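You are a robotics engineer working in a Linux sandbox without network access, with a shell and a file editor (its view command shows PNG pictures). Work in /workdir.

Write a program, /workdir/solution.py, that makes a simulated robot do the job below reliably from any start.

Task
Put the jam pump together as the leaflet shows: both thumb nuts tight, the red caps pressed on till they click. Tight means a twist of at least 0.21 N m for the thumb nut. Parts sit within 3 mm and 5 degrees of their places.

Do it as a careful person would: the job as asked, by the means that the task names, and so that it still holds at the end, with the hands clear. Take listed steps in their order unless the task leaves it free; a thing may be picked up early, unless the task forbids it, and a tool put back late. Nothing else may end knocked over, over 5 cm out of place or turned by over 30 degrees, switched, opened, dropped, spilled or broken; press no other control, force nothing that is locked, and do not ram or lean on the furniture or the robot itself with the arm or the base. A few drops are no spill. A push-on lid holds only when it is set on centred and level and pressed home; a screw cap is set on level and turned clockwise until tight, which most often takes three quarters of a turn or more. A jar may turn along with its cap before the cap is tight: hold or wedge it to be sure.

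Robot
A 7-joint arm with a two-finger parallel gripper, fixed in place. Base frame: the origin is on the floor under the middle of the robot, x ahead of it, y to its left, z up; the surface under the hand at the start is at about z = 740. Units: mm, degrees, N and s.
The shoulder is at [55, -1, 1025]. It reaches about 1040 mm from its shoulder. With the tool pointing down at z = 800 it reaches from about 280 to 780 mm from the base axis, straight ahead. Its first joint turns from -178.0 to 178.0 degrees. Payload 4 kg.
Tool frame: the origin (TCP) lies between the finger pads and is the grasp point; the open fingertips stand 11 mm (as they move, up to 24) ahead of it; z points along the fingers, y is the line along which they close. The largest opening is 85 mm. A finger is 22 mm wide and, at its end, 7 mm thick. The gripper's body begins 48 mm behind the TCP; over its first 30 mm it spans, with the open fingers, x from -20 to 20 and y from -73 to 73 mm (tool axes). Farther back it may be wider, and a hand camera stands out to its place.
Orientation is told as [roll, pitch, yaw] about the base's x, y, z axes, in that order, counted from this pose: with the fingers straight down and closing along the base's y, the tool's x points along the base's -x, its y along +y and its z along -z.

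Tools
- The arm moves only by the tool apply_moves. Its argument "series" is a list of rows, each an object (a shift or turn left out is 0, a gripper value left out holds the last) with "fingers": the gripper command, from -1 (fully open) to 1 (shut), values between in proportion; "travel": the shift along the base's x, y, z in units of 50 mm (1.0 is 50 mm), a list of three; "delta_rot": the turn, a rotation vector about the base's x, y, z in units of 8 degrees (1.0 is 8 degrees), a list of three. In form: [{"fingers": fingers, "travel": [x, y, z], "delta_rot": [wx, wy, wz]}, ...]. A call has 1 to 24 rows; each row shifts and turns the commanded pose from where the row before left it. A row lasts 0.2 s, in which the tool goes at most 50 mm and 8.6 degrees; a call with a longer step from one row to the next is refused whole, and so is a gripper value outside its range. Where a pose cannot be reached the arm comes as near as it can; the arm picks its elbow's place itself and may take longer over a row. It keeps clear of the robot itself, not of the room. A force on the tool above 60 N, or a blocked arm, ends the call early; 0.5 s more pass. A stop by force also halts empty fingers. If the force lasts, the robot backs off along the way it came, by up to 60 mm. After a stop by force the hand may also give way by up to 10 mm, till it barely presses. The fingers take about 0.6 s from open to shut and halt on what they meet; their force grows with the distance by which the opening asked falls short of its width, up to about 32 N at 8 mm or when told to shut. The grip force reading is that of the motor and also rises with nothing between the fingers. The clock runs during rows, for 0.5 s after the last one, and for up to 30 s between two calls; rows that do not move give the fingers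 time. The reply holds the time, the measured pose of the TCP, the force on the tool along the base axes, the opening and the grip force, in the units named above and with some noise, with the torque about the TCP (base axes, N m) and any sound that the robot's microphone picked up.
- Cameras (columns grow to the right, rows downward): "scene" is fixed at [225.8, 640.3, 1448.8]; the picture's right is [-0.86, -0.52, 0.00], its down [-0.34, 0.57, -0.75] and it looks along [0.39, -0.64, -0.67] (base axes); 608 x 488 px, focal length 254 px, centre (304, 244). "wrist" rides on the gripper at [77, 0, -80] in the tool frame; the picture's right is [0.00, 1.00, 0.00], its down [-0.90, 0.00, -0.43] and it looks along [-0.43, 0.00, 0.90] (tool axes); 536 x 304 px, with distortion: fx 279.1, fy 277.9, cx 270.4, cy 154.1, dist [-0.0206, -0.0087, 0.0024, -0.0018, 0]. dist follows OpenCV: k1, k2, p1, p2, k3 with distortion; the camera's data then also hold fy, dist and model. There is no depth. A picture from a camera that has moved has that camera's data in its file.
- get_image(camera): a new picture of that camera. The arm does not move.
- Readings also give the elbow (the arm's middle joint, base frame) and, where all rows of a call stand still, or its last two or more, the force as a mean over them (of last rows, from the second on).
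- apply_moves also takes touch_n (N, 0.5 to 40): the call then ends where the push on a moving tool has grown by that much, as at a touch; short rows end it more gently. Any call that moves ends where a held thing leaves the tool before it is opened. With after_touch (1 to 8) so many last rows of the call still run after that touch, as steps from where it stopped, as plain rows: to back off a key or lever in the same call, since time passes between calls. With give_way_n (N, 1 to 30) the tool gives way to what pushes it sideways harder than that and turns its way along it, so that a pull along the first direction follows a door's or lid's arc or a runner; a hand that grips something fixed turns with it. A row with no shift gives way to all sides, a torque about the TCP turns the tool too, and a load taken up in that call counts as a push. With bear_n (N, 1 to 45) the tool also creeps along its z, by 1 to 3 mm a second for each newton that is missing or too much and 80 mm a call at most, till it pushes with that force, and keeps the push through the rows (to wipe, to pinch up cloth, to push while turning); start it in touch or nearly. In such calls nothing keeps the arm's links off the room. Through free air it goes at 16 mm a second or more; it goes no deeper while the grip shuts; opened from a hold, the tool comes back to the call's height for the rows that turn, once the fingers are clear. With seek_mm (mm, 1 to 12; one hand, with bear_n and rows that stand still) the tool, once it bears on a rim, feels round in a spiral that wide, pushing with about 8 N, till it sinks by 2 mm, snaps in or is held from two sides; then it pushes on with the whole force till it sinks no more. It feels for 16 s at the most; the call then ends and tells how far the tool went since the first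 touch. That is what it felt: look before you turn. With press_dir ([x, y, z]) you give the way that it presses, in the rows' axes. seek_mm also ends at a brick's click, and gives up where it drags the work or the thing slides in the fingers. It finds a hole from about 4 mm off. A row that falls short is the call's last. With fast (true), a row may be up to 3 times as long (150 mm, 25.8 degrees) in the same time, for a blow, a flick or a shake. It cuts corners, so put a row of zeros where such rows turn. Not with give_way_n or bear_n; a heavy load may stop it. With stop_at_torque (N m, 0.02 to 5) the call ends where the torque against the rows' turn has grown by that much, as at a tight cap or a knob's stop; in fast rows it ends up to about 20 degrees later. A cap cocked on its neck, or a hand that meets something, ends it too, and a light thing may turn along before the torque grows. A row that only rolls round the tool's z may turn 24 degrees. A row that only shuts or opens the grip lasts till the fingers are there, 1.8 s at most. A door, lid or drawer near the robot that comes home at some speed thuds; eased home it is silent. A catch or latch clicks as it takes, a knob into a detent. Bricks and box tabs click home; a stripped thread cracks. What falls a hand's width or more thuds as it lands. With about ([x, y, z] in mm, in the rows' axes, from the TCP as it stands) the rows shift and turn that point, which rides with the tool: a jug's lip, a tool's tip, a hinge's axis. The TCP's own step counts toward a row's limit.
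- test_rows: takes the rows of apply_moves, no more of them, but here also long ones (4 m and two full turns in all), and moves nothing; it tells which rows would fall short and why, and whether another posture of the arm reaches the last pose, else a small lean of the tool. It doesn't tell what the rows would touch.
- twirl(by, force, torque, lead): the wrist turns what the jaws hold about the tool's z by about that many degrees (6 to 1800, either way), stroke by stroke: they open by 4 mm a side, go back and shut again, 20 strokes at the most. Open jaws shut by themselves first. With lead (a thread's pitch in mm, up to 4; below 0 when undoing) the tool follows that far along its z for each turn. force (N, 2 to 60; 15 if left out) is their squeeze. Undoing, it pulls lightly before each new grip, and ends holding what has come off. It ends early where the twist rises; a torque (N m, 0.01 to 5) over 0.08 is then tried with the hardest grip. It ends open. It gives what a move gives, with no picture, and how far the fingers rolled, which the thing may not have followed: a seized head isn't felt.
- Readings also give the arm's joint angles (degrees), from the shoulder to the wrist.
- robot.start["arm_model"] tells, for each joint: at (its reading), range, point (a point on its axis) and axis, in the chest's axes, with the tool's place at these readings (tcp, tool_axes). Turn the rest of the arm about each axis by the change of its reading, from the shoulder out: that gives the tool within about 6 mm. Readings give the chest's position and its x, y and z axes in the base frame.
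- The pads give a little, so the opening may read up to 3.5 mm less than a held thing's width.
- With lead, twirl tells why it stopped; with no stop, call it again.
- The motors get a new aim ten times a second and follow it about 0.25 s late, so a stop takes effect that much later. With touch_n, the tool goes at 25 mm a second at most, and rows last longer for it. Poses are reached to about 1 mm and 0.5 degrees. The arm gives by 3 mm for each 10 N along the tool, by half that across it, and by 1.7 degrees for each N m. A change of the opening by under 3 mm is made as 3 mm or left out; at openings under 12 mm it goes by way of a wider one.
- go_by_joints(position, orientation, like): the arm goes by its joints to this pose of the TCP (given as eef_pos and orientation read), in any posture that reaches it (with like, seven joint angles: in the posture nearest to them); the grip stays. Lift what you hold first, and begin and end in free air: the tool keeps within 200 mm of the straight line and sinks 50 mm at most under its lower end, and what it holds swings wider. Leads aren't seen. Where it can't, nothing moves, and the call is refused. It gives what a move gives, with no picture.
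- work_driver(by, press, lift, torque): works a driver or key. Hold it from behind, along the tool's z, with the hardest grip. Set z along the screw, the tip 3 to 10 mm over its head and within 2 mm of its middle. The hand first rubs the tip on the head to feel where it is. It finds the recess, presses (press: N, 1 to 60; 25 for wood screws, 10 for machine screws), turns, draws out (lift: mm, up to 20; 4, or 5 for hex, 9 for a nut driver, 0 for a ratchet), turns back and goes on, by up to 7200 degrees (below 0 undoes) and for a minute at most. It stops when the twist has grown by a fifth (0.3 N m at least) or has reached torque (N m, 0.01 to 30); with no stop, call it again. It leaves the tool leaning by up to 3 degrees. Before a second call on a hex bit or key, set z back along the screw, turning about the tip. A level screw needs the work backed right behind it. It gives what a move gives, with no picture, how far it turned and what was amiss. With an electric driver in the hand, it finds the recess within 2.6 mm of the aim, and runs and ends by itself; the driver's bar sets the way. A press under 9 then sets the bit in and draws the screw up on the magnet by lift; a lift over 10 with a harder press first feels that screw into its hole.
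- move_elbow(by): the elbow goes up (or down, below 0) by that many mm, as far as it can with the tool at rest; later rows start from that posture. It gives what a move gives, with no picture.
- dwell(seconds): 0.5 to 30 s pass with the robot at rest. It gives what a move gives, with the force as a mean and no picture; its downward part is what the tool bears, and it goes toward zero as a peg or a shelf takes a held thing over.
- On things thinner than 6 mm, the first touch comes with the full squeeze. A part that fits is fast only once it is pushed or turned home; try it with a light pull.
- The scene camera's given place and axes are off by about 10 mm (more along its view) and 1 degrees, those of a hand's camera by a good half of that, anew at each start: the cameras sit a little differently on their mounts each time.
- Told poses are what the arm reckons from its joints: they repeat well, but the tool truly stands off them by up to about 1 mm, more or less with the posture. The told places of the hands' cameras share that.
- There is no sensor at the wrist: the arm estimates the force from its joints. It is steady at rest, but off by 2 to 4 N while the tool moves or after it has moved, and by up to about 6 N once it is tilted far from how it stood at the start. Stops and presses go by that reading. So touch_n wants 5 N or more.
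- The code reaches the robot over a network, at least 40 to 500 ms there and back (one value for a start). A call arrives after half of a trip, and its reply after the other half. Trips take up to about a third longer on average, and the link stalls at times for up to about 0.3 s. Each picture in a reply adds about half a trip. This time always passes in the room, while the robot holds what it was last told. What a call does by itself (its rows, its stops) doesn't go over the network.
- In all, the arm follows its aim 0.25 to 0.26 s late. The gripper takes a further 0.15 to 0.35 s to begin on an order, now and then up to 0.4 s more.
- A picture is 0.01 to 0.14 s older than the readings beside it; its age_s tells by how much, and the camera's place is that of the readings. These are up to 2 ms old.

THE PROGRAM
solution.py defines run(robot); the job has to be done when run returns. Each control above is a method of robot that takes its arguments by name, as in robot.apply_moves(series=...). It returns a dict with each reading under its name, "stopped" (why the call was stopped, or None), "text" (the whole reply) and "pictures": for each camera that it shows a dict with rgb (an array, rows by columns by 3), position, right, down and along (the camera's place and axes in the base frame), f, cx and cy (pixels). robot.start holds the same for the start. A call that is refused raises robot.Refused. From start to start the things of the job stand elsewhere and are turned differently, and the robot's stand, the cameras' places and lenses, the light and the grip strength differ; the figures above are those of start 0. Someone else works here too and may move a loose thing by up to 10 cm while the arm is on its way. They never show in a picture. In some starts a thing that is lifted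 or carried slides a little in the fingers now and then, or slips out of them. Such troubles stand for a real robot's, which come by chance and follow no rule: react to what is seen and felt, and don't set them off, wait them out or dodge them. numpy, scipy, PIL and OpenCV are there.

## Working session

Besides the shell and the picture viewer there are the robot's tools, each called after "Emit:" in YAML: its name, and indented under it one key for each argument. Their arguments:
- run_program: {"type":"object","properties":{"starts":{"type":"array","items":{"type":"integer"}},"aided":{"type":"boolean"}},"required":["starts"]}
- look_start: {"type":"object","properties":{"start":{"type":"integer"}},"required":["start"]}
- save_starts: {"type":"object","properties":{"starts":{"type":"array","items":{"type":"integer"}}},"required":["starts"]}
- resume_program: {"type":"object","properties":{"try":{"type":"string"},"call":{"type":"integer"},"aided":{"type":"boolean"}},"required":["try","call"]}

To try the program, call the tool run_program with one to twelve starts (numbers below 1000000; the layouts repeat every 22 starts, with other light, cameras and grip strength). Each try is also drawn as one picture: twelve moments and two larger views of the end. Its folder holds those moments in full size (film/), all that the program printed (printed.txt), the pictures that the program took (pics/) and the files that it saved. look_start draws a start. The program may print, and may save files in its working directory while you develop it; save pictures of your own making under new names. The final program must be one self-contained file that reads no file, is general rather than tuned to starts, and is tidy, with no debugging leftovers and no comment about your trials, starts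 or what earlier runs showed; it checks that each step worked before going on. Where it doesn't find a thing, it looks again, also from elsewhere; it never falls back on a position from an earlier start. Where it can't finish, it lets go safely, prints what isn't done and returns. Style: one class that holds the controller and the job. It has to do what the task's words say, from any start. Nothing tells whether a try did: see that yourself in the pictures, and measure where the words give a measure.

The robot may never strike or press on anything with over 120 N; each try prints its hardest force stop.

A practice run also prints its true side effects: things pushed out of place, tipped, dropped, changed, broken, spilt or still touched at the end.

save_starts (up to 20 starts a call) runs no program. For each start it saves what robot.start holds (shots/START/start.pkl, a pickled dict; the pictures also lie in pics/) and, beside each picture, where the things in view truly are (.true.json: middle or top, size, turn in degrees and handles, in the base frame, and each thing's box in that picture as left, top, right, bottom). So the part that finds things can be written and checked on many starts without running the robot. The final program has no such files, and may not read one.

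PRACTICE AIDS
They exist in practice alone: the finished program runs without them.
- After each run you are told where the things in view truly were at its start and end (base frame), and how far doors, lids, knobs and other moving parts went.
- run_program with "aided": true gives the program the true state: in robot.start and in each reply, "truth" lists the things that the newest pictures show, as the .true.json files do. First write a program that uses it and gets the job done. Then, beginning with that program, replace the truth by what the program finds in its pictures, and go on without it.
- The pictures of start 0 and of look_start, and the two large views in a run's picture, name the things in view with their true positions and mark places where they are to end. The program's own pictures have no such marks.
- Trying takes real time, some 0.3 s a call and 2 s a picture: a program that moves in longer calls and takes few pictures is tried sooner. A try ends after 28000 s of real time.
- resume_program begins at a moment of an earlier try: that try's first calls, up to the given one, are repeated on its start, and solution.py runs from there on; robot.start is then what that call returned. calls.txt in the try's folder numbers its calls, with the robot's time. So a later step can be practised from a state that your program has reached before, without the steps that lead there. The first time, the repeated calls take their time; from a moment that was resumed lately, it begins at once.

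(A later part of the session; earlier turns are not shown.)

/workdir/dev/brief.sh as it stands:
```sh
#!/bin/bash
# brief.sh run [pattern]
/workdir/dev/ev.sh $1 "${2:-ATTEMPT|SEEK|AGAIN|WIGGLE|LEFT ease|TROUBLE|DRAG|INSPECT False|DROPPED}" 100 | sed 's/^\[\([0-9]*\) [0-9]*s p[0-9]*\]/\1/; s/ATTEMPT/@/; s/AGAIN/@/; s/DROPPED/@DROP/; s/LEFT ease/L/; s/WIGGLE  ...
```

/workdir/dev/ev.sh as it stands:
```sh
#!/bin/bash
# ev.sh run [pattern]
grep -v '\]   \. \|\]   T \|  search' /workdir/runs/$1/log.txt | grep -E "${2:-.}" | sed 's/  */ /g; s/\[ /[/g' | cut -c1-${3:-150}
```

Emit:
run_program:
  starts: [134,136,137,138,139,140,141,143,150,151,154,155]

```text
start 134: the program ran to its end; ended at 1172 s after 648 calls; force stops 0; side effects: none; picture: runs/026_start134/film.png
truly, at the start (base frame, mm): seat plate middle [680.0, 21.0, 759.0], turned -95.0 degrees; clamp plate middle [767.0, 13.0, 759.0], turned -95.0 degrees; yoke bar middle [552.0, -338.0, 751.0], turned -102.0 degrees; check valve middle [520.0, 32.0, 754.0], turned -83.0 degrees; cylinder middle [531.0, 376.0, 775.0], turned 38.0 degrees; piston middle [682.0, 308.0, 802.0], turned -89.0 degrees; check valve middle [420.0, 319.0, 754.0], turned 35.0 degrees; cylinder middle [413.0, 243.0, 775.0], turned 96.0 degrees; piston middle [683.0, 248.0, 802.0], turned -89.0 degrees; check valve middle [765.0, 184.0, 754.0], turned 67.0 degrees; cylinder middle [390.0, 138.0, 775.0], turned -18.0 degrees; piston middle [684.0, 188.0, 802.0], turned -89.0 degrees; rod cap middle [642.0, -324.0, 754.0], turned -15.0 degrees; rod cap middle [658.0, -143.0, 748.0], turned 68.0 degrees; rod cap middle [747.0, -326.0, 748.0], turned -86.0 degrees; thumb nut middle [766.0, -166.0, 750.0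], turned -19.0 degrees
truly, at the end (base frame, mm): seat plate middle [576.0, 0.0, 791.0], turned -90.0 degrees; clamp plate middle [575.0, -1.0, 861.0], turned -90.0 degrees; yoke bar middle [575.0, 0.0, 896.0], turned -89.0 degrees; cylinder middle [576.0, -50.0, 821.0], turned 40.0 degrees; cylinder middle [576.0, -1.0, 821.0], turned 95.0 degrees; cylinder middle [576.0, 50.0, 821.0], turned -32.0 degrees; rod cap middle [576.0, 0.0, 911.0], turned 15.0 degrees; rod cap middle [575.0, 50.0, 911.0], turned 98.0 degrees; rod cap middle [576.0, -50.0, 911.0], turned -71.0 degrees; thumb nut middle [575.0, -98.0, 876.0], turned -47.0 degrees; thumb nut middle [575.0, 98.0, 876.0], turned -172.0 degrees; plate rest middle [724.0, 17.0, 747.0], turned -95.0 degrees; parts board middle [604.0, -251.0, 743.0], turned -91.0 degrees; leaflet middle [924.0, 0.0, 873.0], turned -90.0 degrees; peg board middle [617.0, 246.0, 752.0], turned -89.0 degrees
The jam pump is together, the nuts are tight and the caps have clicked.
real 1709 cpu 144 pics 138 {'go_by_joints': 17, 'apply_moves': 1171, 'get_image': 144} 19:00:37

start 136: the program ran to its end; ended at 1320 s after 699 calls; force stops 0; side effects: none; picture: runs/026_start136/film.png
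truly, at the start (base frame, mm): seat plate middle [619.0, 69.0, 759.0], turned -88.0 degrees; clamp plate middle [707.0, 72.0, 759.0], turned -88.0 degrees; yoke bar middle [711.0, -268.0, 750.0], turned 0.0 degrees; check valve middle [699.0, 306.0, 754.0], turned -4.0 degrees; cylinder middle [702.0, 229.0, 775.0], turned 151.0 degrees; piston middle [631.0, 360.0, 802.0], turned -90.0 degrees; check valve middle [351.0, 338.0, 754.0], turned -102.0 degrees; cylinder middle [542.0, 191.0, 778.0], turned -115.0 degrees; piston middle [631.0, 300.0, 802.0], turned -90.0 degrees; check valve middle [788.0, 326.0, 754.0], turned 110.0 degrees; cylinder middle [304.0, 220.0, 775.0], turned -69.0 degrees; piston middle [631.0, 240.0, 802.0], turned -90.0 degrees; rod cap middle [550.0, -135.0, 754.0], turned -10.0 degrees; rod cap middle [313.0, -55.0, 748.0], turned 158.0 degrees; rod cap middle [600.0, -92.0, 748.0], turned 128.0 degrees; thumb nut middle [411.0, 109.0, 750.0], turned 150.0 degrees
truly, at the end (base frame, mm): seat plate middle [525.0, 51.0, 791.0], turned -90.0 degrees; clamp plate middle [526.0, 49.0, 861.0], turned -90.0 degrees; yoke bar middle [527.0, 50.0, 896.0], turned 90.0 degrees; cylinder middle [526.0, 49.0, 821.0], turned -165.0 degrees; cylinder middle [526.0, 1.0, 821.0], turned -87.0 degrees; cylinder middle [525.0, 101.0, 821.0], turned -85.0 degrees; piston middle [525.0, 100.0, 854.0], turned -124.0 degrees; rod cap middle [526.0, 0.0, 911.0], turned 6.0 degrees; rod cap middle [526.0, 100.0, 911.0], turned -173.0 degrees; rod cap middle [526.0, 50.0, 911.0], turned 143.0 degrees; thumb nut middle [525.0, 148.0, 876.0], turned 129.0 degrees; thumb nut middle [525.0, -48.0, 876.0], turned -41.0 degrees; plate rest middle [663.0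, 70.0, 747.0], turned -88.0 degrees; parts board middle [591.0, -207.0, 743.0], turned -96.0 degrees; leaflet middle [874.0, 50.0, 873.0], turned -90.0 degrees; peg board middle [565.0, 300.0, 752.0], turned -90.0 degrees
While trying to fit a cylinder: the part slipped out of the fingers.
While trying to fit a yoke bar: the part slipped out of the fingers.
The jam pump is together, the nuts are tight and the caps have clicked.
real 1966 cpu 194 pics 156 {'go_by_joints': 12, 'apply_moves': 1276, 'get_image': 174} 19:00:37

start 137: the program ran to its end; ended at 1250 s after 684 calls; force stops 0; side effects: none; picture: runs/026_start137/film.png
truly, at the start (base frame, mm): seat plate middle [668.0, -76.0, 759.0], turned -90.0 degrees; clamp plate middle [756.0, -76.0, 759.0], turned -90.0 degrees; yoke bar middle [486.0, -449.0, 749.0], turned -133.0 degrees; check valve middle [449.0, 86.0, 754.0], turned 161.0 degrees; cylinder middle [411.0, -41.0, 775.0], turned -68.0 degrees; piston middle [681.0, 210.0, 802.0], turned -90.0 degrees; check valve middle [767.0, 87.0, 754.0], turned 123.0 degrees; cylinder middle [403.0, 266.0, 775.0], turned 94.0 degrees; piston middle [681.0, 150.0, 802.0], turned -90.0 degrees; check valve middle [753.0, 244.0, 754.0], turned 116.0 degrees; cylinder middle [481.0, -15.0, 775.0], turned 176.0 degrees; piston middle [681.0, 90.0, 802.0], turned -90.0 degrees; rod cap middle [627.0, -460.0, 748.0], turned 63.0 degrees; rod cap middle [740.0, -275.0, 748.0], turned 111.0 degrees; rod cap middle [473.0, -92.0, 748.0], turned -65.0 degrees; thumb nut middle [417.0, -191.0, 750.0], turned -10.0 degrees
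truly, at the end (base frame, mm): seat plate middle [575.0, -100.0, 791.0], turned -90.0 degrees; clamp plate middle [575.0, -100.0, 861.0], turned -90.0 degrees; yoke bar middle [576.0, -100.0, 896.0], turned -90.0 degrees; cylinder middle [575.0, -100.0, 821.0], turned -68.0 degrees; cylinder middle [576.0, -150.0, 821.0], turned 38.0 degrees; cylinder middle [575.0, -50.0, 821.0], turned 176.0 degrees; rod cap middle [575.0, -150.0, 911.0], turned 78.0 degrees; rod cap middle [575.0, -100.0, 911.0], turned 122.0 degrees; rod cap middle [575.0, -50.0, 911.0], turned -65.0 degrees; thumb nut middle [575.0, -198.0, 876.0], turned -36.0 degrees; thumb nut middle [575.0, -2.0, 876.0], turned -15.0 degrees; plate rest middle [712.0, -76.0, 747.0], turned -90.0 degrees; parts board middle [594.0, -331.0, 743.0], turned -95.0 degrees; leaflet middle [915.0, -77.0, 873.0], turned -91.0 degrees; peg board middle [615.0, 150.0, 752.0], turned -90.0 degrees
The jam pump is together, the nuts are tight and the caps have clicked.
real 1775 cpu 135 pics 136 {'go_by_joints': 21, 'apply_moves': 1257, 'get_image': 145} 19:00:37

start 138: the program ran to its end; ended at 2228 s after 1231 calls; force stops 0; side effects: none; picture: runs/026_start138/film.png
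truly, at the start (base frame, mm): seat plate middle [557.0, -387.0, 759.0], turned -136.0 degrees; clamp plate middle [618.0, -450.0, 759.0], turned -136.0 degrees; yoke bar middle [193.0, -587.0, 746.0], turned -37.0 degrees; check valve middle [576.0, -1.0, 754.0], turned -84.0 degrees; cylinder middle [885.0, -119.0, 775.0], turned 16.0 degrees; piston middle [807.0, -156.0, 802.0], turned -135.0 degrees; check valve middle [538.0, -49.0, 754.0], turned 60.0 degrees; cylinder middle [659.0, 74.0, 775.0], turned -144.0 degrees; piston middle [764.0, -199.0, 802.0], turned -135.0 degrees; check valve middle [323.0, -230.0, 754.0], turned 113.0 degrees; cylinder middle [749.0, 17.0, 775.0], turned 106.0 degrees; piston middle [722.0, -241.0, 802.0], turned -135.0 degrees; rod cap middle [361.0, -338.0, 748.0], turned 145.0 degrees; rod cap middle [475.0, -647.0, 748.0], turned -49.0 degrees; rod cap middle [266.0, -383.0, 748.0], turned -157.0 degrees; thumb nut middle [336.0, -528.0, 756.0], turned 177.0 degrees
truly, at the end (base frame, mm): seat plate middle [513.0, -301.0, 791.0], turned -135.0 degrees; clamp plate middle [513.0, -301.0, 861.0], turned -135.0 degrees; yoke bar middle [514.0, -301.0, 896.0], turned 45.0 degrees; cylinder middle [476.0, -336.0, 821.0], turned -74.0 degrees; cylinder middle [548.0, -265.0, 821.0], turned -173.0 degrees; cylinder middle [514.0, -301.0, 821.0], turned 30.0 degrees; rod cap middle [548.0, -265.0, 911.0], turned 161.0 degrees; rod cap middle [477.0, -336.0, 911.0], turned -34.0 degrees; rod cap middle [513.0, -301.0, 911.0], turned -127.0 degrees; thumb nut middle [443.0, -370.0, 876.0], turned 154.0 degrees; thumb nut middle [582.0, -231.0, 876.0], turned 61.0 degrees; plate rest middle [588.0, -419.0, 747.0], turned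 -136.0 degrees; parts board middle [369.0, -504.0, 743.0], turned -132.0 degrees; leaflet middle [759.0, -547.0, 873.0], turned -135.0 degrees; peg board middle [718.0, -152.0, 752.0], turned -135.0 degrees
While trying to fit a thumb nut: the part does not go in.
The jam pump is together, the nuts are tight and the caps have clicked.
real 2887 cpu 136 pics 145 {'go_by_joints': 24, 'apply_moves': 2351, 'get_image': 161} 19:01:03

start 139: the program ran to its end; ended at 1623 s after 860 calls; force stops 0; side effects: none; picture: runs/026_start139/film.png
truly, at the start (base frame, mm): seat plate middle [560.0, -396.0, 759.0], turned -131.0 degrees; clamp plate middle [626.0, -454.0, 759.0], turned -131.0 degrees; yoke bar middle [163.0, -378.0, 746.0], turned -125.0 degrees; check valve middle [401.0, -306.0, 754.0], turned 83.0 degrees; cylinder middle [723.0, -33.0, 775.0], turned -5.0 degrees; piston middle [771.0, -192.0, 802.0], turned -135.0 degrees; check valve middle [810.0, -267.0, 754.0], turned 14.0 degrees; cylinder middle [549.0, -32.0, 775.0], turned 0.0 degrees; piston middle [729.0, -234.0, 802.0], turned -135.0 degrees; check valve middle [702.0, -196.0, 760.0], turned -32.0 degrees; cylinder middle [455.0, -176.0, 775.0], turned -143.0 degrees; piston middle [687.0, -276.0, 802.0], turned -135.0 degrees; rod cap middle [388.0, -371.0, 754.0], turned 15.0 degrees; thumb nut middle [373.0, -257.0, 750.0], turned 133.0 degrees; peg board middle [682.0, -187.0, 752.0], turned -135.0 degrees; plate rest middle [593.0, -425.0, 747.0], turned -131.0 degrees
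truly, at the end (base frame, mm): seat plate middle [478.0, -336.0, 791.0], turned -135.0 degrees; clamp plate middle [477.0, -336.0, 861.0], turned -135.0 degrees; yoke bar middle [478.0, -336.0, 896.0], turned -135.0 degrees; cylinder middle [442.0, -372.0, 821.0], turned -50.0 degrees; cylinder middle [477.0, -336.0, 821.0], turned -45.0 degrees; cylinder middle [513.0, -300.0, 821.0], turned -158.0 degrees; rod cap middle [513.0, -300.0, 911.0], turned 19.0 degrees; rod cap middle [441.0, -372.0, 911.0], turned 16.0 degrees; rod cap middle [477.0, -336.0, 911.0], turned -84.0 degrees; thumb nut middle [408.0, -405.0, 876.0], turned -50.0 degrees; thumb nut middle [547.0, -267.0, 876.0], turned 122.0 degrees; plate rest middle [593.0, -425.0, 747.0], turned -131.0 degrees; parts board middle [353.0, -537.0, 743.0], turned -122.0 degrees; leaflet middle [724.0, -582.0, 873.0], turned -135.0 degrees; peg board middle [682.0, -187.0, 752.0], turned -135.0 degrees
While trying to fit a piston: the part slipped out of the fingers.
The jam pump is together, the nuts are tight and the caps have clicked.
real 2274 cpu 162 pics 149 {'go_by_joints': 23, 'apply_moves': 1666, 'get_image': 167} 19:00:36

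start 140: the program ran to its end; ended at 1255 s after 736 calls; force stops 0; side effects: none; picture: runs/026_start140/film.png
truly, at the start (base frame, mm): seat plate middle [618.0, -351.0, 759.0], turned -90.0 degrees; clamp plate middle [706.0, -352.0, 759.0], turned -90.0 degrees; yoke bar middle [679.0, -589.0, 751.0], turned -26.0 degrees; check valve middle [720.0, -198.0, 754.0], turned 36.0 degrees; cylinder middle [366.0, -78.0, 775.0], turned -45.0 degrees; piston middle [631.0, -40.0, 802.0], turned -90.0 degrees; check valve middle [722.0, -55.0, 754.0], turned 46.0 degrees; cylinder middle [375.0, -362.0, 775.0], turned -115.0 degrees; piston middle [631.0, -100.0, 802.0], turned -90.0 degrees; check valve middle [552.0, -218.0, 760.0], turned 130.0 degrees; cylinder middle [358.0, -274.0, 775.0], turned 164.0 degrees; piston middle [631.0, -160.0, 802.0], turned -90.0 degrees; rod cap middle [433.0, -292.0, 748.0], turned -96.0 degrees; rod cap middle [396.0, -456.0, 748.0], turned -19.0 degrees; rod cap middle [332.0, -478.0, 748.0], turned -28.0 degrees; thumb nut middle [336.0, -562.0, 750.0], turned -58.0 degrees
truly, at the end (base frame, mm): seat plate middle [526.0, -349.0, 791.0], turned -90.0 degrees; clamp plate middle [526.0, -350.0, 861.0], turned -90.0 degrees; yoke bar middle [526.0, -350.0, 896.0], turned -90.0 degrees; cylinder middle [526.0, -399.0, 821.0], turned -45.0 degrees; cylinder middle [526.0, -299.0, 821.0], turned -101.0 degrees; cylinder middle [527.0, -349.0, 821.0], turned 179.0 degrees; rod cap middle [526.0, -300.0, 911.0], turned -96.0 degrees; rod cap middle [527.0, -350.0, 911.0], turned -5.0 degrees; rod cap middle [526.0, -400.0, 911.0], turned -14.0 degrees; thumb nut middle [525.0, -252.0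, 876.0], turned -53.0 degrees; thumb nut middle [525.0, -448.0, 876.0], turned 128.0 degrees; plate rest middle [662.0, -352.0, 747.0], turned -90.0 degrees; parts board middle [567.0, -597.0, 743.0], turned -89.0 degrees; leaflet middle [864.0, -378.0, 873.0], turned -88.0 degrees; peg board middle [565.0, -100.0, 752.0], turned -90.0 degrees
The jam pump is together, the nuts are tight and the caps have clicked.
real 1826 cpu 138 pics 136 {'go_by_joints': 18, 'apply_moves': 1291, 'get_image': 135} 19:01:02

start 141: the program ran to its end; ended at 1164 s after 685 calls; force stops 0; side effects: none; picture: runs/026_start141/film.png
truly, at the start (base frame, mm): seat plate middle [631.0, 132.0, 759.0], turned -94.0 degrees; clamp plate middle [719.0, 125.0, 759.0], turned -94.0 degrees; yoke bar middle [705.0, -70.0, 750.0], turned 140.0 degrees; check valve middle [383.0, 264.0, 754.0], turned -134.0 degrees; cylinder middle [719.0, 310.0, 775.0], turned -70.0 degrees; piston middle [617.0, 452.0, 802.0], turned -93.0 degrees; check valve middle [436.0, 127.0, 754.0], turned 110.0 degrees; cylinder middle [729.0, 463.0, 775.0], turned 96.0 degrees; piston middle [614.0, 392.0, 802.0], turned -93.0 degrees; check valve middle [480.0, 398.0, 763.0], turned -70.0 degrees; cylinder middle [391.0, 324.0, 775.0], turned -59.0 degrees; piston middle [611.0, 332.0, 802.0], turned -93.0 degrees; rod cap middle [609.0, -98.0, 754.0], turned -21.0 degrees; rod cap middle [393.0, 163.0, 748.0], turned -78.0 degrees; rod cap middle [510.0, -1.0, 748.0], turned -130.0 degrees; thumb nut middle [390.0, -53.0, 750.0], turned 72.0 degrees
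truly, at the end (base frame, mm): seat plate middle [525.0, 149.0, 791.0], turned -90.0 degrees; clamp plate middle [525.0, 150.0, 861.0], turned -90.0 degrees; yoke bar middle [526.0, 150.0, 896.0], turned 90.0 degrees; cylinder middle [525.0, 149.0, 821.0], turned -86.0 degrees; cylinder middle [526.0, 99.0, 821.0], turned 141.0 degrees; cylinder middle [525.0, 199.0, 821.0], turned -74.0 degrees; rod cap middle [526.0, 100.0, 911.0], turned -6.0 degrees; rod cap middle [525.0, 200.0, 911.0], turned -78.0 degrees; rod cap middle [526.0, 150.0, 912.0], turned -99.0 degrees; thumb nut middle [525.0, 52.0, 876.0], turned 70.0 degrees; thumb nut middle [525.0, 248.0, 876.0], turned 14.0 degrees; plate rest middle [675.0, 128.0, 747.0], turned -94.0 degrees; parts board middle [565.0, -100.0, 743.0], turned -90.0 degrees; leaflet middle [874.0, 150.0, 873.0], turned -90.0 degrees; peg board middle [548.0, 395.0, 752.0], turned -93.0 degrees
The jam pump is together, the nuts are tight and the caps have clicked.
real 1782 cpu 135 pics 136 {'go_by_joints': 17, 'apply_moves': 1259, 'get_image': 143} 19:01:32

start 143: the program ran to its end; ended at 1271 s after 653 calls; force stops 0; side effects: none; picture: runs/026_start143/film.png
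truly, at the start (base frame, mm): seat plate middle [478.0, -478.0, 759.0], turned -135.0 degrees; clamp plate middle [540.0, -540.0, 759.0], turned -135.0 degrees; yoke bar middle [201.0, -515.0, 749.0], turned 33.0 degrees; check valve middle [528.0, -116.0, 754.0], turned -150.0 degrees; cylinder middle [564.0, -27.0, 775.0], turned -25.0 degrees; piston middle [701.0, -262.0, 802.0], turned -135.0 degrees; check valve middle [652.0, -108.0, 754.0], turned 52.0 degrees; cylinder middle [808.0, -355.0, 775.0], turned 84.0 degrees; piston middle [658.0, -305.0, 802.0], turned -135.0 degrees; check valve middle [432.0, -270.0, 754.0], turned 25.0 degrees; cylinder middle [484.0, -189.0, 758.0], turned 37.0 degrees; piston middle [616.0, -347.0, 802.0], turned -135.0 degrees; rod cap middle [334.0, -353.0, 748.0], turned 25.0 degrees; rod cap middle [240.0, -339.0, 748.0], turned 175.0 degrees; rod cap middle [299.0, -556.0, 754.0], turned -44.0 degrees; thumb nut middle [356.0, -558.0, 750.0], turned -48.0 degrees
truly, at the end (base frame, mm): seat plate middle [407.0, -407.0, 791.0], turned -135.0 degrees; clamp plate middle [407.0, -406.0, 861.0], turned -135.0 degrees; yoke bar middle [406.0, -407.0, 896.0], turned 46.0 degrees; cylinder middle [372.0, -443.0, 821.0], turned -55.0 degrees; cylinder middle [406.0, -407.0, 821.0], turned 129.0 degrees; cylinder middle [442.0, -373.0, 821.0], turned -84.0 degrees; rod cap middle [442.0, -372.0, 911.0], turned 40.0 degrees; rod cap middle [407.0, -407.0, 911.0], turned -168.0 degrees; rod cap middle [371.0, -442.0, 911.0], turned -29.0 degrees; thumb nut middle [476.0, -337.0, 876.0], turned -61.0 degrees; thumb nut middle [337.0, -476.0, 876.0], turned -24.0 degrees; plate rest middle [509.0, -509.0, 747.0], turned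 -135.0 degrees; parts board middle [263.0, -621.0, 743.0], turned -135.0 degrees; leaflet middle [653.0, -653.0, 873.0], turned -135.0 degrees; peg board middle [612.0, -258.0, 752.0], turned -135.0 degrees
The jam pump is together, the nuts are tight and the caps have clicked.
real 1863 cpu 151 pics 138 {'go_by_joints': 16, 'apply_moves': 1265, 'get_image': 165} 19:01:02

start 150: the program ran to its end; ended at 1284 s after 697 calls; force stops 0; side effects: none; picture: runs/026_start150/film.png
truly, at the start (base frame, mm): seat plate middle [626.0, 0.0, 759.0], turned -90.0 degrees; clamp plate middle [714.0, 0.0, 759.0], turned -90.0 degrees; yoke bar middle [686.0, -204.0, 752.0], turned 137.0 degrees; check valve middle [526.0, 398.0, 754.0], turned -119.0 degrees; cylinder middle [589.0, 171.0, 764.0], turned -17.0 degrees; piston middle [631.0, 310.0, 802.0], turned -90.0 degrees; check valve middle [578.0, 374.0, 754.0], turned -107.0 degrees; cylinder middle [387.0, 268.0, 775.0], turned 141.0 degrees; piston middle [631.0, 250.0, 802.0], turned -90.0 degrees; check valve middle [714.0, 315.0, 754.0], turned -13.0 degrees; cylinder middle [426.0, 123.0, 757.0], turned 86.0 degrees; piston middle [633.0, 191.0, 802.0], turned -87.0 degrees; rod cap middle [463.0, -314.0, 748.0], turned 158.0 degrees; rod cap middle [375.0, -51.0, 748.0], turned 43.0 degrees; rod cap middle [616.0, -391.0, 748.0], turned -175.0 degrees; thumb nut middle [493.0, -201.0, 753.0], turned 31.0 degrees
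truly, at the end (base frame, mm): seat plate middle [525.0, 0.0, 791.0], turned -90.0 degrees; clamp plate middle [525.0, 0.0, 861.0], turned -90.0 degrees; yoke bar middle [526.0, 0.0, 896.0], turned 90.0 degrees; cylinder middle [526.0, 0.0, 821.0], turned 147.0 degrees; cylinder middle [525.0, -51.0, 821.0], turned 66.0 degrees; cylinder middle [524.0, 49.0, 821.0], turned 105.0 degrees; rod cap middle [525.0, 0.0, 911.0], turned 142.0 degrees; rod cap middle [525.0, 49.0, 911.0], turned 59.0 degrees; rod cap middle [525.0, -51.0, 911.0], turned -146.0 degrees; thumb nut middle [525.0, 98.0, 876.0], turned 146.0 degrees; thumb nut middle [525.0, -98.0, 876.0], turned -160.0 degrees; plate rest middle [670.0, 0.0, 747.0], turned -90.0 degrees; parts board middle [597.0, -269.0, 743.0], turned -80.0 degrees; leaflet middle [866.0, -66.0, 873.0], turned -89.0 degrees; peg board middle [565.0, 250.0, 752.0], turned -90.0 degrees
While trying to fit a rod cap: the part is not seen in its place.
The jam pump is together, the nuts are tight and the caps have clicked.
real 1852 cpu 192 pics 148 {'go_by_joints': 22, 'apply_moves': 1187, 'get_image': 162} 19:01:01

start 151: the program ran to its end; ended at 1354 s after 669 calls; force stops 0; side effects: none; picture: runs/026_start151/film.png
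truly, at the start (base frame, mm): seat plate middle [407.0, -549.0, 759.0], turned -135.0 degrees; clamp plate middle [469.0, -611.0, 759.0], turned -135.0 degrees; yoke bar middle [99.0, -830.0, 746.0], turned 166.0 degrees; check valve middle [284.0, -303.0, 754.0], turned -14.0 degrees; cylinder middle [588.0, -457.0, 775.0], turned 80.0 degrees; piston middle [622.0, -320.0, 802.0], turned -149.0 degrees; check valve middle [542.0, -238.0, 760.0], turned 44.0 degrees; cylinder middle [631.0, -187.0, 757.0], turned 121.0 degrees; piston middle [570.0, -351.0, 802.0], turned -149.0 degrees; check valve middle [635.0, -408.0, 754.0], turned -119.0 degrees; cylinder middle [715.0, -442.0, 775.0], turned -49.0 degrees; piston middle [519.0, -382.0, 802.0], turned -149.0 degrees; rod cap middle [296.0, -599.0, 749.0], turned 45.0 degrees; rod cap middle [255.0, -487.0, 751.0], turned 87.0 degrees; rod cap middle [67.0, -666.0, 751.0], turned 170.0 degrees; thumb nut middle [88.0, -502.0, 750.0], turned -37.0 degrees
truly, at the end (base frame, mm): seat plate middle [336.0, -478.0, 791.0], turned -135.0 degrees; clamp plate middle [336.0, -478.0, 861.0], turned -135.0 degrees; yoke bar middle [336.0, -479.0, 896.0], turned -135.0 degrees; cylinder middle [372.0, -443.0, 821.0], turned 66.0 degrees; cylinder middle [336.0, -478.0, 821.0], turned 0.0 degrees; cylinder middle [300.0, -513.0, 821.0], turned -4.0 degrees; rod cap middle [336.0, -478.0, 911.0], turned 107.0 degrees; rod cap middle [372.0, -443.0, 911.0], turned 166.0 degrees; rod cap middle [300.0, -514.0, 911.0], turned -131.0 degrees; thumb nut middle [266.0, -547.0, 876.0], turned -42.0 degrees; thumb nut middle [405.0, -408.0, 876.0], turned -26.0 degrees; plate rest middle [438.0, -580.0, 747.0], turned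 -135.0 degrees; parts board middle [180.0, -713.0, 743.0], turned -139.0 degrees; leaflet middle [582.0, -724.0, 873.0], turned -135.0 degrees
While trying to fit a cylinder: the part is no longer where it was.
The jam pump is together, the nuts are tight and the caps have clicked.
real 1948 cpu 179 pics 147 {'go_by_joints': 24, 'apply_moves': 1318, 'get_image': 173} 19:01:34

start 154: the program ran to its end; ended at 1388 s after 672 calls; force stops 0; side effects: none; picture: runs/026_start154/film.png
truly, at the start (base frame, mm): seat plate middle [484.0, -472.0, 759.0], turned -138.0 degrees; clamp plate middle [543.0, -538.0, 759.0], turned -138.0 degrees; yoke bar middle [403.0, -712.0, 746.0], turned 35.0 degrees; check valve middle [756.0, -224.0, 754.0], turned 62.0 degrees; cylinder middle [752.0, -351.0, 775.0], turned -7.0 degrees; piston middle [701.0, -262.0, 802.0], turned -135.0 degrees; check valve middle [671.0, -407.0, 754.0], turned -43.0 degrees; cylinder middle [541.0, -102.0, 775.0], turned 49.0 degrees; piston middle [659.0, -305.0, 802.0], turned -135.0 degrees; check valve middle [484.0, -51.0, 754.0], turned 106.0 degrees; cylinder middle [505.0, -270.0, 775.0], turned -74.0 degrees; piston middle [616.0, -347.0, 802.0], turned -135.0 degrees; rod cap middle [381.0, -264.0, 748.0], turned -4.0 degrees; rod cap middle [343.0, -360.0, 748.0], turned -65.0 degrees; thumb nut middle [324.0, -295.0, 750.0], turned 100.0 degrees; peg board middle [612.0, -258.0, 752.0], turned -135.0 degrees
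truly, at the end (base frame, mm): seat plate middle [407.0, -406.0, 791.0], turned -135.0 degrees; clamp plate middle [406.0, -407.0, 861.0], turned -135.0 degrees; yoke bar middle [407.0, -407.0, 896.0], turned 45.0 degrees; cylinder middle [406.0, -406.0, 821.0], turned -21.0 degrees; cylinder middle [443.0, -371.0, 821.0], turned 18.0 degrees; cylinder middle [372.0, -443.0, 821.0], turned -149.0 degrees; rod cap middle [299.0, -479.0, 754.0], turned 64.0 degrees; thumb nut middle [337.0, -476.0, 876.0], turned -16.0 degrees; thumb nut middle [476.0, -337.0, 876.0], turned 74.0 degrees; parts board middle [258.0, -612.0, 743.0], turned -135.0 degrees; plate rest middle [513.0, -505.0, 747.0], turned -138.0 degrees
While trying to fit a rod cap: the arm stopped on its way: out of reach.
While trying to fit a rod cap: the arm stopped on its way: out of reach.
While trying to fit a rod cap: the arm stopped on its way: out of reach.
While trying to fit a rod cap: the arm stopped on its way: out of reach.
While trying to fit a rod cap: the arm stopped on its way: out of reach.
While trying to fit a rod cap: the arm stopped on its way: out of reach.
While trying to fit a rod cap: the arm stopped on its way: out of reach.
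While trying to fit a rod cap: the arm stopped on its way: out of reach.
While trying to fit a rod cap: the arm stopped on its way: out of reach.
While trying to fit a rod cap: the arm stopped on its way: out of reach.
While trying to fit a rod cap: the arm stopped on its way: out of reach.
While trying to fit a rod cap: the arm stopped on its way: out of reach.
Stopped: it was not possible to fit a rod cap. Not fitted: rod cap.
The hand could not withdraw: the arm stopped on its way: out of reach
real 1991 cpu 182 pics 148 {'go_by_joints': 19, 'apply_moves': 1353, 'get_image': 169} 19:01:31

start 155: the program ran to its end; ended at 1272 s after 634 calls; force stops 0; side effects: none; picture: runs/026_start155/film.png
truly, at the start (base frame, mm): seat plate middle [676.0, -200.0, 759.0], turned -90.0 degrees; clamp plate middle [764.0, -200.0, 759.0], turned -90.0 degrees; yoke bar middle [799.0, -476.0, 750.0], turned 37.0 degrees; check valve middle [750.0, 94.0, 754.0], turned -101.0 degrees; cylinder middle [454.0, -171.0, 775.0], turned -155.0 degrees; piston middle [662.0, 135.0, 802.0], turned -84.0 degrees; check valve middle [451.0, -46.0, 754.0], turned -102.0 degrees; cylinder middle [758.0, -11.0, 775.0], turned -110.0 degrees; piston middle [668.0, 75.0, 802.0], turned -84.0 degrees; check valve middle [485.0, -232.0, 754.0], turned 147.0 degrees; cylinder middle [811.0, 72.0, 775.0], turned 76.0 degrees; piston middle [674.0, 16.0, 802.0], turned -84.0 degrees; rod cap middle [438.0, -501.0, 748.0], turned 43.0 degrees; rod cap middle [620.0, -551.0, 748.0], turned -135.0 degrees; rod cap middle [687.0, -338.0, 748.0], turned 0.0 degrees; thumb nut middle [394.0, -357.0, 750.0], turned -18.0 degrees
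truly, at the end (base frame, mm): seat plate middle [575.0, -200.0, 791.0], turned -90.0 degrees; clamp plate middle [576.0, -201.0, 861.0], turned -90.0 degrees; yoke bar middle [797.0, -514.0, 746.0], turned 59.0 degrees; cylinder middle [576.0, -151.0, 821.0], turned -156.0 degrees; piston middle [575.0, -250.0, 854.0], turned -129.0 degrees; cylinder middle [575.0, -201.0, 821.0], turned -98.0 degrees; piston middle [576.0, -201.0, 854.0], turned -104.0 degrees; cylinder middle [575.0, -249.0, 821.0], turned 1.0 degrees; piston middle [576.0, -151.0, 854.0], turned -105.0 degrees; rod cap middle [438.0, -501.0, 748.0], turned 43.0 degrees; rod cap middle [620.0, -551.0, 748.0], turned -135.0 degrees; rod cap middle [687.0, -338.0, 748.0], turned 0.0 degrees; thumb nut middle [575.0, -102.0, 876.0], turned 2.0 degrees; thumb nut middle [575.0, -298.0, 876.0], turned -36.0 degrees; parts board middle [663.0, -445.0, 743.0], turned -91.0 degrees; leaflet middle [924.0, -200.0, 873.0], turned -90.0 degrees
While trying to fit a yoke bar: the part is no longer where it was.
Stopped: it was not possible to fit a yoke bar. Not fitted: yoke bar, rod cap, rod cap, rod cap.
real 1831 cpu 191 pics 138 {'go_by_joints': 22, 'apply_moves': 1233, 'get_image': 145} 19:01:31
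```

```bash
cd /workdir; for r in runs/026_*; do n=$(basename $r); echo "== $n $(dev/ev.sh $n REVIEW | awk '{printf $NF" "}')"; dev/brief.sh $n | grep . ; done
```

```text
== 026_start134 1 1 1 
== 026_start136 1 1 1 
165 cylinder 184 W2.4 58.5 s1.0 186 W3.6 57.4 s0.1 187 L 10.0 187 TROUBLE not lowered
199 cylinder 212 TROUBLE the part slipped out of the fingers
552 yoke bar 564 TROUBLE the part slipped out of the fingers
== 026_start137 1 1 1 
== 026_start138 1 1 1 
293 thumb nut 313 W2.4 139.9 s0.0 315 W3.6 139.7 s0.2 316 L 6.2 316 TROUBLE not lowered 325 W2.4 139.0 s-0.2 326 L 5.4 326 TROUBLE not lowered 327 L 5.1 335 W2.4 138.6 s0.0 336 L 4.4 336 TROUBLE not lowered 337 L 5.0 344 W2.4 138.6 s0.3 345 L 4.4 345 TROUBLE not lowered 346 L 4.0 347 TROUBLE the part does not go in
== 026_start139 1 1 1 1 
41 @ seat plate 64 L 1.7
242 piston 256 TROUBLE the part slipped out of the fingers
== 026_start140 1 1 1 
== 026_start141 1 1 1 
== 026_start143 1 1 1 
258 clamp plate 277 L 2.5 279 L 2.0 280 TROUBLE not lowered 281 L 2.4
== 026_start150 1 1 1 
23 @ seat plate 46 L 2.0
602 rod cap 620 L 3.2 625 TROUBLE the part is not seen in its place
== 026_start151 1 1 1 
143 cylinder 149 TROUBLE the part is no longer where it was
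268 clamp plate 293 L 1.6
367 thumb nut 386 W2.4 140.6 s-0.1 387 L 5.6 387 TROUBLE not lowered 388 L 5.3 395 W2.4 138.0 s0.8
589 rod cap 611 W2.4 166.9 s1.4
== 026_start154 1 1 1 
28 NOT cylinde 32 NOT cylinde
150 cylinder 161 L 1.9
618 rod cap 622 TROUBLE the arm stopped on its way: out of reach
622 rod cap 626 TROUBLE the arm stopped on its way: out of reach
626 rod cap 631 TROUBLE the arm stopped on its way: out of reach
631 rod cap 635 TROUBLE the arm stopped on its way: out of reach
635 rod cap 640 TROUBLE the arm stopped on its way: out of reach
640 rod cap 644 TROUBLE the arm stopped on its way: out of reach
644 rod cap 648 TROUBLE the arm stopped on its way: out of reach
648 rod cap 653 TROUBLE the arm stopped on its way: out of reach
653 rod cap 657 TROUBLE the arm stopped on its way: out of reach
657 rod cap 661 TROUBLE the arm stopped on its way: out of reach
661 rod cap 666 TROUBLE the arm stopped on its way: out of reach
666 rod cap 671 TROUBLE the arm stopped on its way: out of reach 
== 026_start155 1 1 1 
257 clamp plate 282 L 1.6
498 yoke bar 504 TROUBLE the part is no longer where it was
504 yoke bar 508 NOT yoke 518 DRAG yoke ba [841.11 -518.46 746.06] ax0.0 h59.4 q0.43L
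525 yoke bar 529 DRAG yoke ba [804.49 -497.59 746.06] ax0.0 h61.1 q0.44L
535 yoke bar 539 DRAG yoke ba [781.71 -525.33 746.06] ax0.0 h60.4 q0.48L
546 yoke bar 550 DRAG yoke ba [808.17 -505.72 746.06] ax0.0 h60.6 q0.41L
557 yoke bar 561 DRAG yoke ba [782.35 -531.88 746.06] ax0.0 h59.7 q0.48L
568 yoke bar 572 DRAG yoke ba [804.74 -510.62 746.06] ax0.0 h60.1 q0.38L
579 yoke bar 583 DRAG yoke ba [780.35 -536.21 746.06] ax0.0 h59.6 q0.48L
590 yoke bar 594 DRAG yoke ba [803.34 -514.41 746.06] ax0.0 h59.8 q0.43L
601 yoke bar 605 DRAG yoke ba [780.4 -541.94 746.06] ax0.0 h59.2 q0.46L
612 yoke bar 616 DRAG yoke ba [793.83 -507.95 746.06] ax0.0 h60.1 q0.43L
623 yoke bar 627 DRAG yoke ba [820.58 -487.57 746.06] ax0.0 h60.0 q0.43L 
```

```bash
cd /workdir && dev/ev.sh 026_start154 . 170 | awk -F'[[ ]' '$2>=585 && $2<=630'; awk -F'[[ ]' '$2>=604 && $2<=628' runs/026_start154/log.txt | grep '  \. [ag]' | sed 's/  */ /g; s/F \[.*q3/q3/' | cut -c1-330
```

```text
[585 1175s p131] INSPECT True rod cap [380.47 -264.12 749.46] ax1.4 h-0.0 q0.48f 
[585 1175s p131] PLAN rod cap 0s cost 1.1 grip [-0. 0. 27.4] pitch 0 drop 2 span 18 q [-41. 39. -0. 112. -3. 30. -62.]
[587 1182s p132] SEEN [0.5 0. 0. ] 
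[592 1188s p133] GRIP 0 d [-0.16 -0.03 0. ] rot [0. -0. 0.] q [-0.13] 
[595 1193s p134] GRIP 3 d [0. 0.01 0.11] rot [0. 0. -0.] q [-0.08] 
[605 1205s p136] CHECK rod cap [405.13 -405.9 912.14] ax0.9 h-135.1 q0.28L [0.24 -0.41 2.13] 
[609 1213s p136] LEFT 5.3 of 12.0
[618 1226s p136] PRESS True
[618 1226s p136] ATTEMPT rod cap
[622 1238s p137] TROUBLE the arm stopped on its way: out of reach
[622 1238s p137] ATTEMPT rod cap
[626 1251s p138] TROUBLE the arm stopped on its way: out of reach
[626 1251s p138] ATTEMPT rod cap
[604 1205s p135] . apply 14 [381.1, -359.5, 975.8] [29.0, 16.5, 174.6] q3 21.1 q7 7.5 
[606 1208s p136] . apply 8 [404.7, -405.8, 965.5] [-0.2, 0.1, 130.2] q3 13.8 q7 6.3 
[607 1209s p136] . apply 1 [404.5, -405.8, 951.3] [-0.2, 0.1, 130.3] q3 13.6 q7 6.6 
[608 1211s p136] . apply 8 {'touch_n': 6} [404.5, -406.9, 944.6] [-0.2, 0.2, 130.3] q3 13.6 q7 6.7 {'stopped in row 8': "TOUCH"}
[609 1213s p136] . apply 4 {'touch_n': 6} [404.6, -407.0, 944.6] [-0.1, 0.2, 130.3] q3 13.6 q7 6.8 {'stopped in row 4': "TOUCH"}
[610 1214s p136] . apply 4 [404.6, -406.6, 944.3] [-0.1, 0.4, 130.3] q3 13.6 q7 6.8 
[611 1216s p136] . apply 4 [404.9, -407.0, 944.2] [-0.2, 0.5, 130.3] q3 13.6 q7 6.8 
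[612 1217s p136] . apply 4 [405.2, -407.2, 944.0] [-0.2, 0.6, 130.3] q3 13.6 q7 6.8 
[613 1219s p136] . apply 4 [405.7, -407.4, 943.9] [-0.2, 0.7, 130.3] q3 13.6 q7 6.8 
[614 1220s p136] . apply 4 [405.5, -407.3, 943.2] [-0.2, 0.7, 130.3] q3 13.6 q7 6.8 {'heard': 'snap'}
[615 1222s p136] . apply 4 [405.8, -407.5, 943.1] [-0.2, 0.8, 130.3] q3 13.6 q7 6.8 
[616 1224s p136] . apply 4 [405.5, -407.7, 943.1] [-0.2, 0.9, 130.3] q3 13.5 q7 6.9 
[617 1225s p136] . apply 4 [405.6, -407.5, 943.0] [-0.2, 1.1, 130.3] q3 13.5 q7 6.9 
[618 1226s p136] . apply 3 [404.6, -406.4, 975.3] [-0.1, 0.2, 130.3] q3 13.9 q7 6.3 
[619 1231s p136] . apply 19 [282.4, -445.6, 831.1] [-25.0, 7.1, 54.0] q3 -3.4 q7 0.1 
[621 1238s p137] . apply 24 [281.2, -478.0, 1057.1] [-19.9, 1.4, -171.1] q3 -4.4 q7 74.4 
[622 1238s p137] . apply 9 [281.3, -478.0, 1057.7] [-19.8, 1.8, -170.2] q3 -4.6 q7 75.3 {'out of reach, approached as far as the arm can': 'row 1 (row 1: joint 6 at its end (1 is at the shoulder); short by 2.0 mm and 7.0 degrees)'}
[623 1244s p137] . apply 24 [283.2, -445.8, 831.5] [-25.2, 7.3, 53.8] q3 -8.1 q7 -13.1 
[625 1250s p138] . apply 24 [280.9, -477.1, 1055.7] [-20.4, 1.3, -171.7] q3 -9.5 q7 72.3 
[626 1251s p138] . apply 9 [280.3, -476.7, 1055.4] [-20.5, 2.6, -168.1] q3 -19.4 q7 73.1 {'out of reach, approached as far as the arm can': 'row 1 (row 1: joint 6 at its end (1 is at the shoulder); short by 2.0 mm and 4.0 degrees)'}
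[627 1257s p138] . apply 24 [282.6, -446.3, 920.0] [-25.1, 7.0, 53.7] q3 -0.4 q7 -38.9 
[628 1258s p138] . apply 2 [283.5, -446.0, 830.1] [-25.1, 7.0, 53.8] q3 -10.9 q7 -31.0 
```

```bash
cd /workdir && dev/ev.sh 026_start138 . 150 | awk -F'[[ ]' '$2>=293 && $2<=1130' | grep -v 'LEFT\|WIGG\|not low'; echo; dev/ev.sh 026_start139 'SCREW|FEEL' | tr '\n' ' '
```

```text
[293 567s p94] CHECK clamp p [512.83 -300.51 860.96] ax0.0 h-134.9 q0.31L [-0.17 0.37 0. ] 
[293 567s p94] ATTEMPT thumb nut
[298 581s p96] INSPECT True thumb n [212.12 -246.33 749.12] ax5.3 h-119.7 q0.44f 
[298 581s p96] PLAN thumb nut 0s cost 1.4 grip [-0. 0. 29.06] pitch 0 drop 8 span 29 q [-61. 33. -0. 131. -6. 21. -23.]
[300 586s p97] SEEN [0. 1. 0.] 
[306 594s p98] GRIP 0 d [-0.21 -0.04 0.02] rot [-0. 0. 0.] q [-0.02] 
[309 600s p99] GRIP 3 d [-0.98 0.04 1.36] rot [-0. -0. -0.] q [-0.07] 
[320 622s p100] GRIP 3 d [-1. -0.02 0.76] rot [-0. 0. 0.] q [0.02] 
[330 637s p101] GRIP 3 d [-0.03 -0. 0.05] rot [0. -0. 0.] q [0.06] 
[340 652s p102] GRIP 3 d [-0.04 0. -0.04] rot [0. 0. -0.] q [0.07] 
[347 665s p102] TROUBLE the part does not go in
[349 669s p103] GRIP 3 d [-0.01 0. 0.1 ] rot [-0. 0. 0.] q [0.16] 
[353 675s p103] ATTEMPT thumb nut
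[357 683s p105] INSPECT True thumb n [543.34 -32.67 749.96] ax0.0 h0.0 q0.29L 
[357 683s p105] PLAN thumb nut 0s cost 1.7 grip [-0. 0. 32.06] pitch 0 drop 8 span 29 q [-4. 44. -0. 98. -0. 38. -71.]
[359 687s p106] SEEN [0.5 0. 0. ] 
[364 694s p107] GRIP 0 d [-0.11 -0.01 -0. ] rot [0. 0. -0.] q [0.15] 
[367 699s p108] GRIP 3 d [-0.59 -0.04 0.88] rot [0. 0. 0.] q [0.16] 
[374 708s p110] CHECK thumb n [581.43 -231.47 882.53] ax3.1 h-135.0 q0.44L [1. 0.37 6.58] 
[378 715s p110] FEEL 7.7
[420 828s p110] SCREW 1930 False []
[424 835s p110] FEEL 0.7
[427 843s p110] ATTEMPT thumb nut
[431 850s p112] INSPECT True thumb n [335.46 -527.56 755.96] ax0.0 h-0.0 q0.33L 
[431 850s p112] PLAN thumb nut 0s cost 0.6 grip [-0. 0. 29.06] pitch 0 drop 8 span 29 q [-62. 54. -0. 72. 0. 54. -58.]
[433 855s p113] SEEN [0. 0. 0.] 
[437 860s p114] GRIP 0 d [-0.44 -0.14 -0. ] rot [-0. -0. -0.] q [0.11] 
[440 866s p115] GRIP 3 d [-0.09 -0. 0.16] rot [0. -0. -0.] q [0.14] 
[448 876s p117] CHECK thumb n [443.38 -369.45 883.46] ax0.0 h-134.9 q0.42L [-0.32 -0.09 7.5 ] 
[452 883s p117] FEEL 7.3
[484 972s p117] SCREW 1872 False []
[488 978s p117] FEEL 0.9
[498 999s p117] SCREW 150 False []
[507 1020s p117] SCREW 270 False []
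[524 1056s p117] SCREW 270 False []
[539 1083s p117] SCREW 270 True []
[554 1110s p117] SCREW 270 True []
[564 1128s p117] SCREW 270 False []
[593 1172s p117] SCREW 270 True []
[608 1192s p117] SCREW 270 True []
[626 1214s p117] SCREW 150 True []
[633 1228s p117] SCREW 270 False []
[650 1256s p117] SCREW 270 True []
[657 1271s p117] SCREW 270 False []
[685 1314s p117] SCREW 270 True []
[692 1328s p117] SCREW 270 False []
[710 1357s p117] SCREW 270 True []
[729 1387s p117] SCREW 270 False []
[755 1428s p117] SCREW 150 True []
[773 1459s p117] SCREW 270 True []
[811 1516s p117] SCREW 270 False []
[826 1537s p117] SCREW 270 True []
[834 1552s p117] SCREW 270 False []
[850 1580s p117] SCREW 270 True []
[872 1614s p117] SCREW 270 False []
[883 1638s p117] SCREW 270 False []
[912 1681s p117] SCREW 150 True []
[930 1708s p117] SCREW 270 True []
[937 1723s p117] SCREW 270 False []
[945 1747s p117] SCREW 270 False []
[955 1771s p117] SCREW 270 False []
[972 1799s p117] SCREW 270 True []
[980 1816s p117] SCREW 270 False []
[1008 1861s p117] SCREW 270 True []
[1015 1874s p117] SCREW 150 False []
[1024 1893s p117] SCREW 270 False []
[1041 1921s p117] SCREW 270 True []
[1056 1942s p117] SCREW 270 True []
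[1094 1998s p117] SCREW 270 True []
[1097 2004s p117] ATTEMPT yoke bar
[1101 2012s p119] INSPECT True yoke ba [192.75 -587.13 745.96] ax0.0 h143.3 q0.44L 
[1101 2012s p119] PLAN yoke bar 0s cost 3.3 grip [-0. 0. 26.93] pitch 0 drop 1 span 24 q [-77. 56. -0. 70. -0. 54. 41.]
[1104 2026s p120] SEEN [0.5 0. 0. ] 
[1108 2031s p121] GRIP 0 d [0.61 -0.02 0. ] rot [-0. 0. 0.] q [0.12] 
[1111 2038s p122] GRIP 3 d [-0.01 -0.02 -0.26] rot [-0. -0.36 -0. ] q [0.21] 
[1120 2050s p124] CHECK yoke ba [512.5 -299.88 895.96] ax0.0 h-135.1 q0.24L [-0.38 -0.3 0. ] 
[1120 2050s p124] ATTEMPT rod cap
[1124 2060s p126] INSPECT True rod cap [361.35 -337.62 748.01] ax0.0 h0.0 q0.49L 
[1124 2060s p126] PLAN rod cap 0s cost 1.2 grip [-0. 0. 29.4] pitch 0 drop 2 span 18 q [-48. 41. -0. 105. -0. 34. -27.]
[1126 2066s p127] SEEN [0. 0. 0.] 

[23 50s p9] FEEL 0.64 [368 716s p114] FEEL 7.4 [402 808s p114] SCREW 1901 False [] [406 814s p114] FEEL 0.7 [436 864s p121] FEEL 7.4 [470 954s p121] SCREW 1901 False [] [474 961s p121] FEEL 0.7 [484 982s p121] SCREW 150 False [] [492 1001s p121] SCREW 270 False [] [520 1050s p121] SCREW 270 True [] [535 1078s p121] SCREW 270 False [] [544 1098s p121] SCREW 270 False [] [565 1141s p121] SCREW 270 False [] [587 1176s p121] SCREW 270 False [] [598 1199s p121] SCREW 270 False [] [627 1243s p121] SCREW 150 True [] [635 1259s p121] SCREW 270 False [] [646 1285s p121] SCREW 270 False [] [675 1334s p121] SCREW 270 False [] [693 1359s p121] SCREW 270 True [] [711 1382s p121] SCREW 270 True [] [735 1415s p121] SCREW 270 True [] 
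```

```bash
cd /workdir && tq(){ awk -F'[[ ]' -v a=$2 -v b=$3 '$2>=a && $2<=b' runs/$1/log.txt | grep 'stop_at_torque\|SCREW' | sed -E 's/^\[([0-9]+) .*apply ([0-9]+) .*torque.: ([0-9.]{1,4}).*\} \[.*, ([0-9.]+)\] \[.*F \[(.*)\] T \[(.*)\] gap ([0-9.]+) ([0-9.]+) q3.* q7 ([-0-9.]+) ?(\{.stopped in row ([0-9]+))?.*/\1 n\2 lim\3 z\4 T(\6) g\7 \8 q\9/; s/  */ /g'; }; tq 026_start138 488 660; for r in runs/02[56]_*; do echo -n "$(basename $r | cut -c10-): $(grep -c SCREW $r/log.txt) $(grep stop_at_torque $r/log.txt | tail -1 | sed -E 's/.*gap [0-9.]+ ([0-9.]+).*/\1/'); "; done
```

```text
496 n8 lim0.31 z897.2 T(-0.02, 0.13, 0.23) g29.2 26.6 q-39.8
[498 999s p117] SCREW 150 False []
505 n14 lim0.32 z897.1 T(0.1, 0.01, 0.23) g30.0 26.8 q-99.5
[507 1020s p117] SCREW 270 False []
514 n14 lim0.32 z898.0 T(-0.05, -0.11, 0.23) g29.2 27.2 q31.4
518 n8 lim0.31 z897.6 T(-0.1, -0.11, 0.03) g29.6 26.0 q56.8
522 n4 lim0.32 z897.1 T(-0.11, 0.19, 0.35) g30.0 27.2 q48.7
[524 1056s p117] SCREW 270 False []
529 n14 lim0.31 z897.8 T(0.0, -0.09, 0.25) g29.2 26.4 q-33.1
533 n8 lim0.32 z898.0 T(-0.28, -0.03, -0.06) g29.2 26.8 q100.9
537 n8 lim0.32 z898.0 T(-0.19, -0.12, 0.08) g29.2 27.0 q100.8
[539 1083s p117] SCREW 270 True []
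544 n14 lim0.32 z897.5 T(-0.03, -0.22, 0.22) g29.2 26.3 q-12.7
548 n8 lim0.32 z897.4 T(-0.03, -0.15, 0.01) g29.2 26.7 q66.6
552 n8 lim0.31 z896.7 T(-0.11, 0.2, -0.06) g29.6 26.8 q80.3
[554 1110s p117] SCREW 270 True []
562 n14 lim0.31 z897.3 T(0.01, -0.03, 0.36) g28.9 26.5 q-103.0
[564 1128s p117] SCREW 270 False []
571 n14 lim0.32 z897.8 T(-0.23, -0.21, 0.01) g29.6 26.6 q131.1
575 n8 lim0.32 z897.5 T(-0.13, 0.18, 0.0) g29.2 26.2 q132.3
579 n8 lim0.32 z897.8 T(-0.16, 0.01, 0.12) g29.6 26.5 q88.9
583 n10 lim0.32 z897.0 T(-0.12, 0.13, 0.07) g29.2 26.8 q118.7
587 n8 lim0.32 z897.3 T(-0.03, -0.09, 0.0) g29.2 26.5 q119.2
591 n8 lim0.31 z897.5 T(-0.09, -0.03, 0.08) g29.6 27.1 q117.6
[593 1172s p117] SCREW 270 True []
598 n14 lim0.32 z897.9 T(-0.26, -0.12, 0.17) g29.2 26.4 q123.8
602 n8 lim0.31 z897.8 T(-0.23, 0.03, 0.16) g29.2 27.1 q124.2
606 n8 lim0.32 z898.0 T(-0.09, -0.03, 0.07) g29.2 27.1 q123.7
[608 1192s p117] SCREW 270 True []
616 n8 lim0.31 z898.1 T(-0.32, 0.17, 0.05) g29.6 26.8 q69.3
620 n8 lim0.31 z898.0 T(-0.4, -0.16, 0.11) g29.2 26.8 q72.9
624 n8 lim0.31 z898.0 T(-0.15, -0.01, 0.17) g29.2 26.5 q72.9
[626 1214s p117] SCREW 150 True []
631 n14 lim0.32 z897.7 T(-0.13, -0.13, -0.13) g29.6 26.5 q-94.6
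[633 1228s p117] SCREW 270 False []
640 n14 lim0.32 z897.9 T(-0.26, -0.31, 0.04) g29.2 26.6 q114.3
644 n8 lim0.32 z897.7 T(-0.01, -0.05, 0.16) g29.2 27.3 q130.1
648 n8 lim0.32 z897.6 T(0.07, -0.07, -0.14) g29.2 26.7 q129.0
[650 1256s p117] SCREW 270 True []
655 n14 lim0.32 z897.1 T(0.05, 0.09, -0.03) g29.6 26.8 q-94.2
[657 1271s p117] SCREW 270 False []
122: 7 25.2; 123: 7 34.8; 124: 8 24.9; 125: 7 30.9; 126: 7 28.1; 127: 7 23.5; 128: 8 39.7; 129: 9 39.8; 130: 7 40.6; 131: 10 21.1; 135: 7 39.7; 142: 7 40.4; 134: 7 32.8; 136: 7 20.7; 137: 10 25.0; 138: 39 27.0; 139: 17 32.9; 140: 13 37.1; 141: 10 26.8; 143: 7 35.8; 150: 7 38.9; 151: 7 43.2; 154: 7 21.6; 155: 7 26.2; 
```

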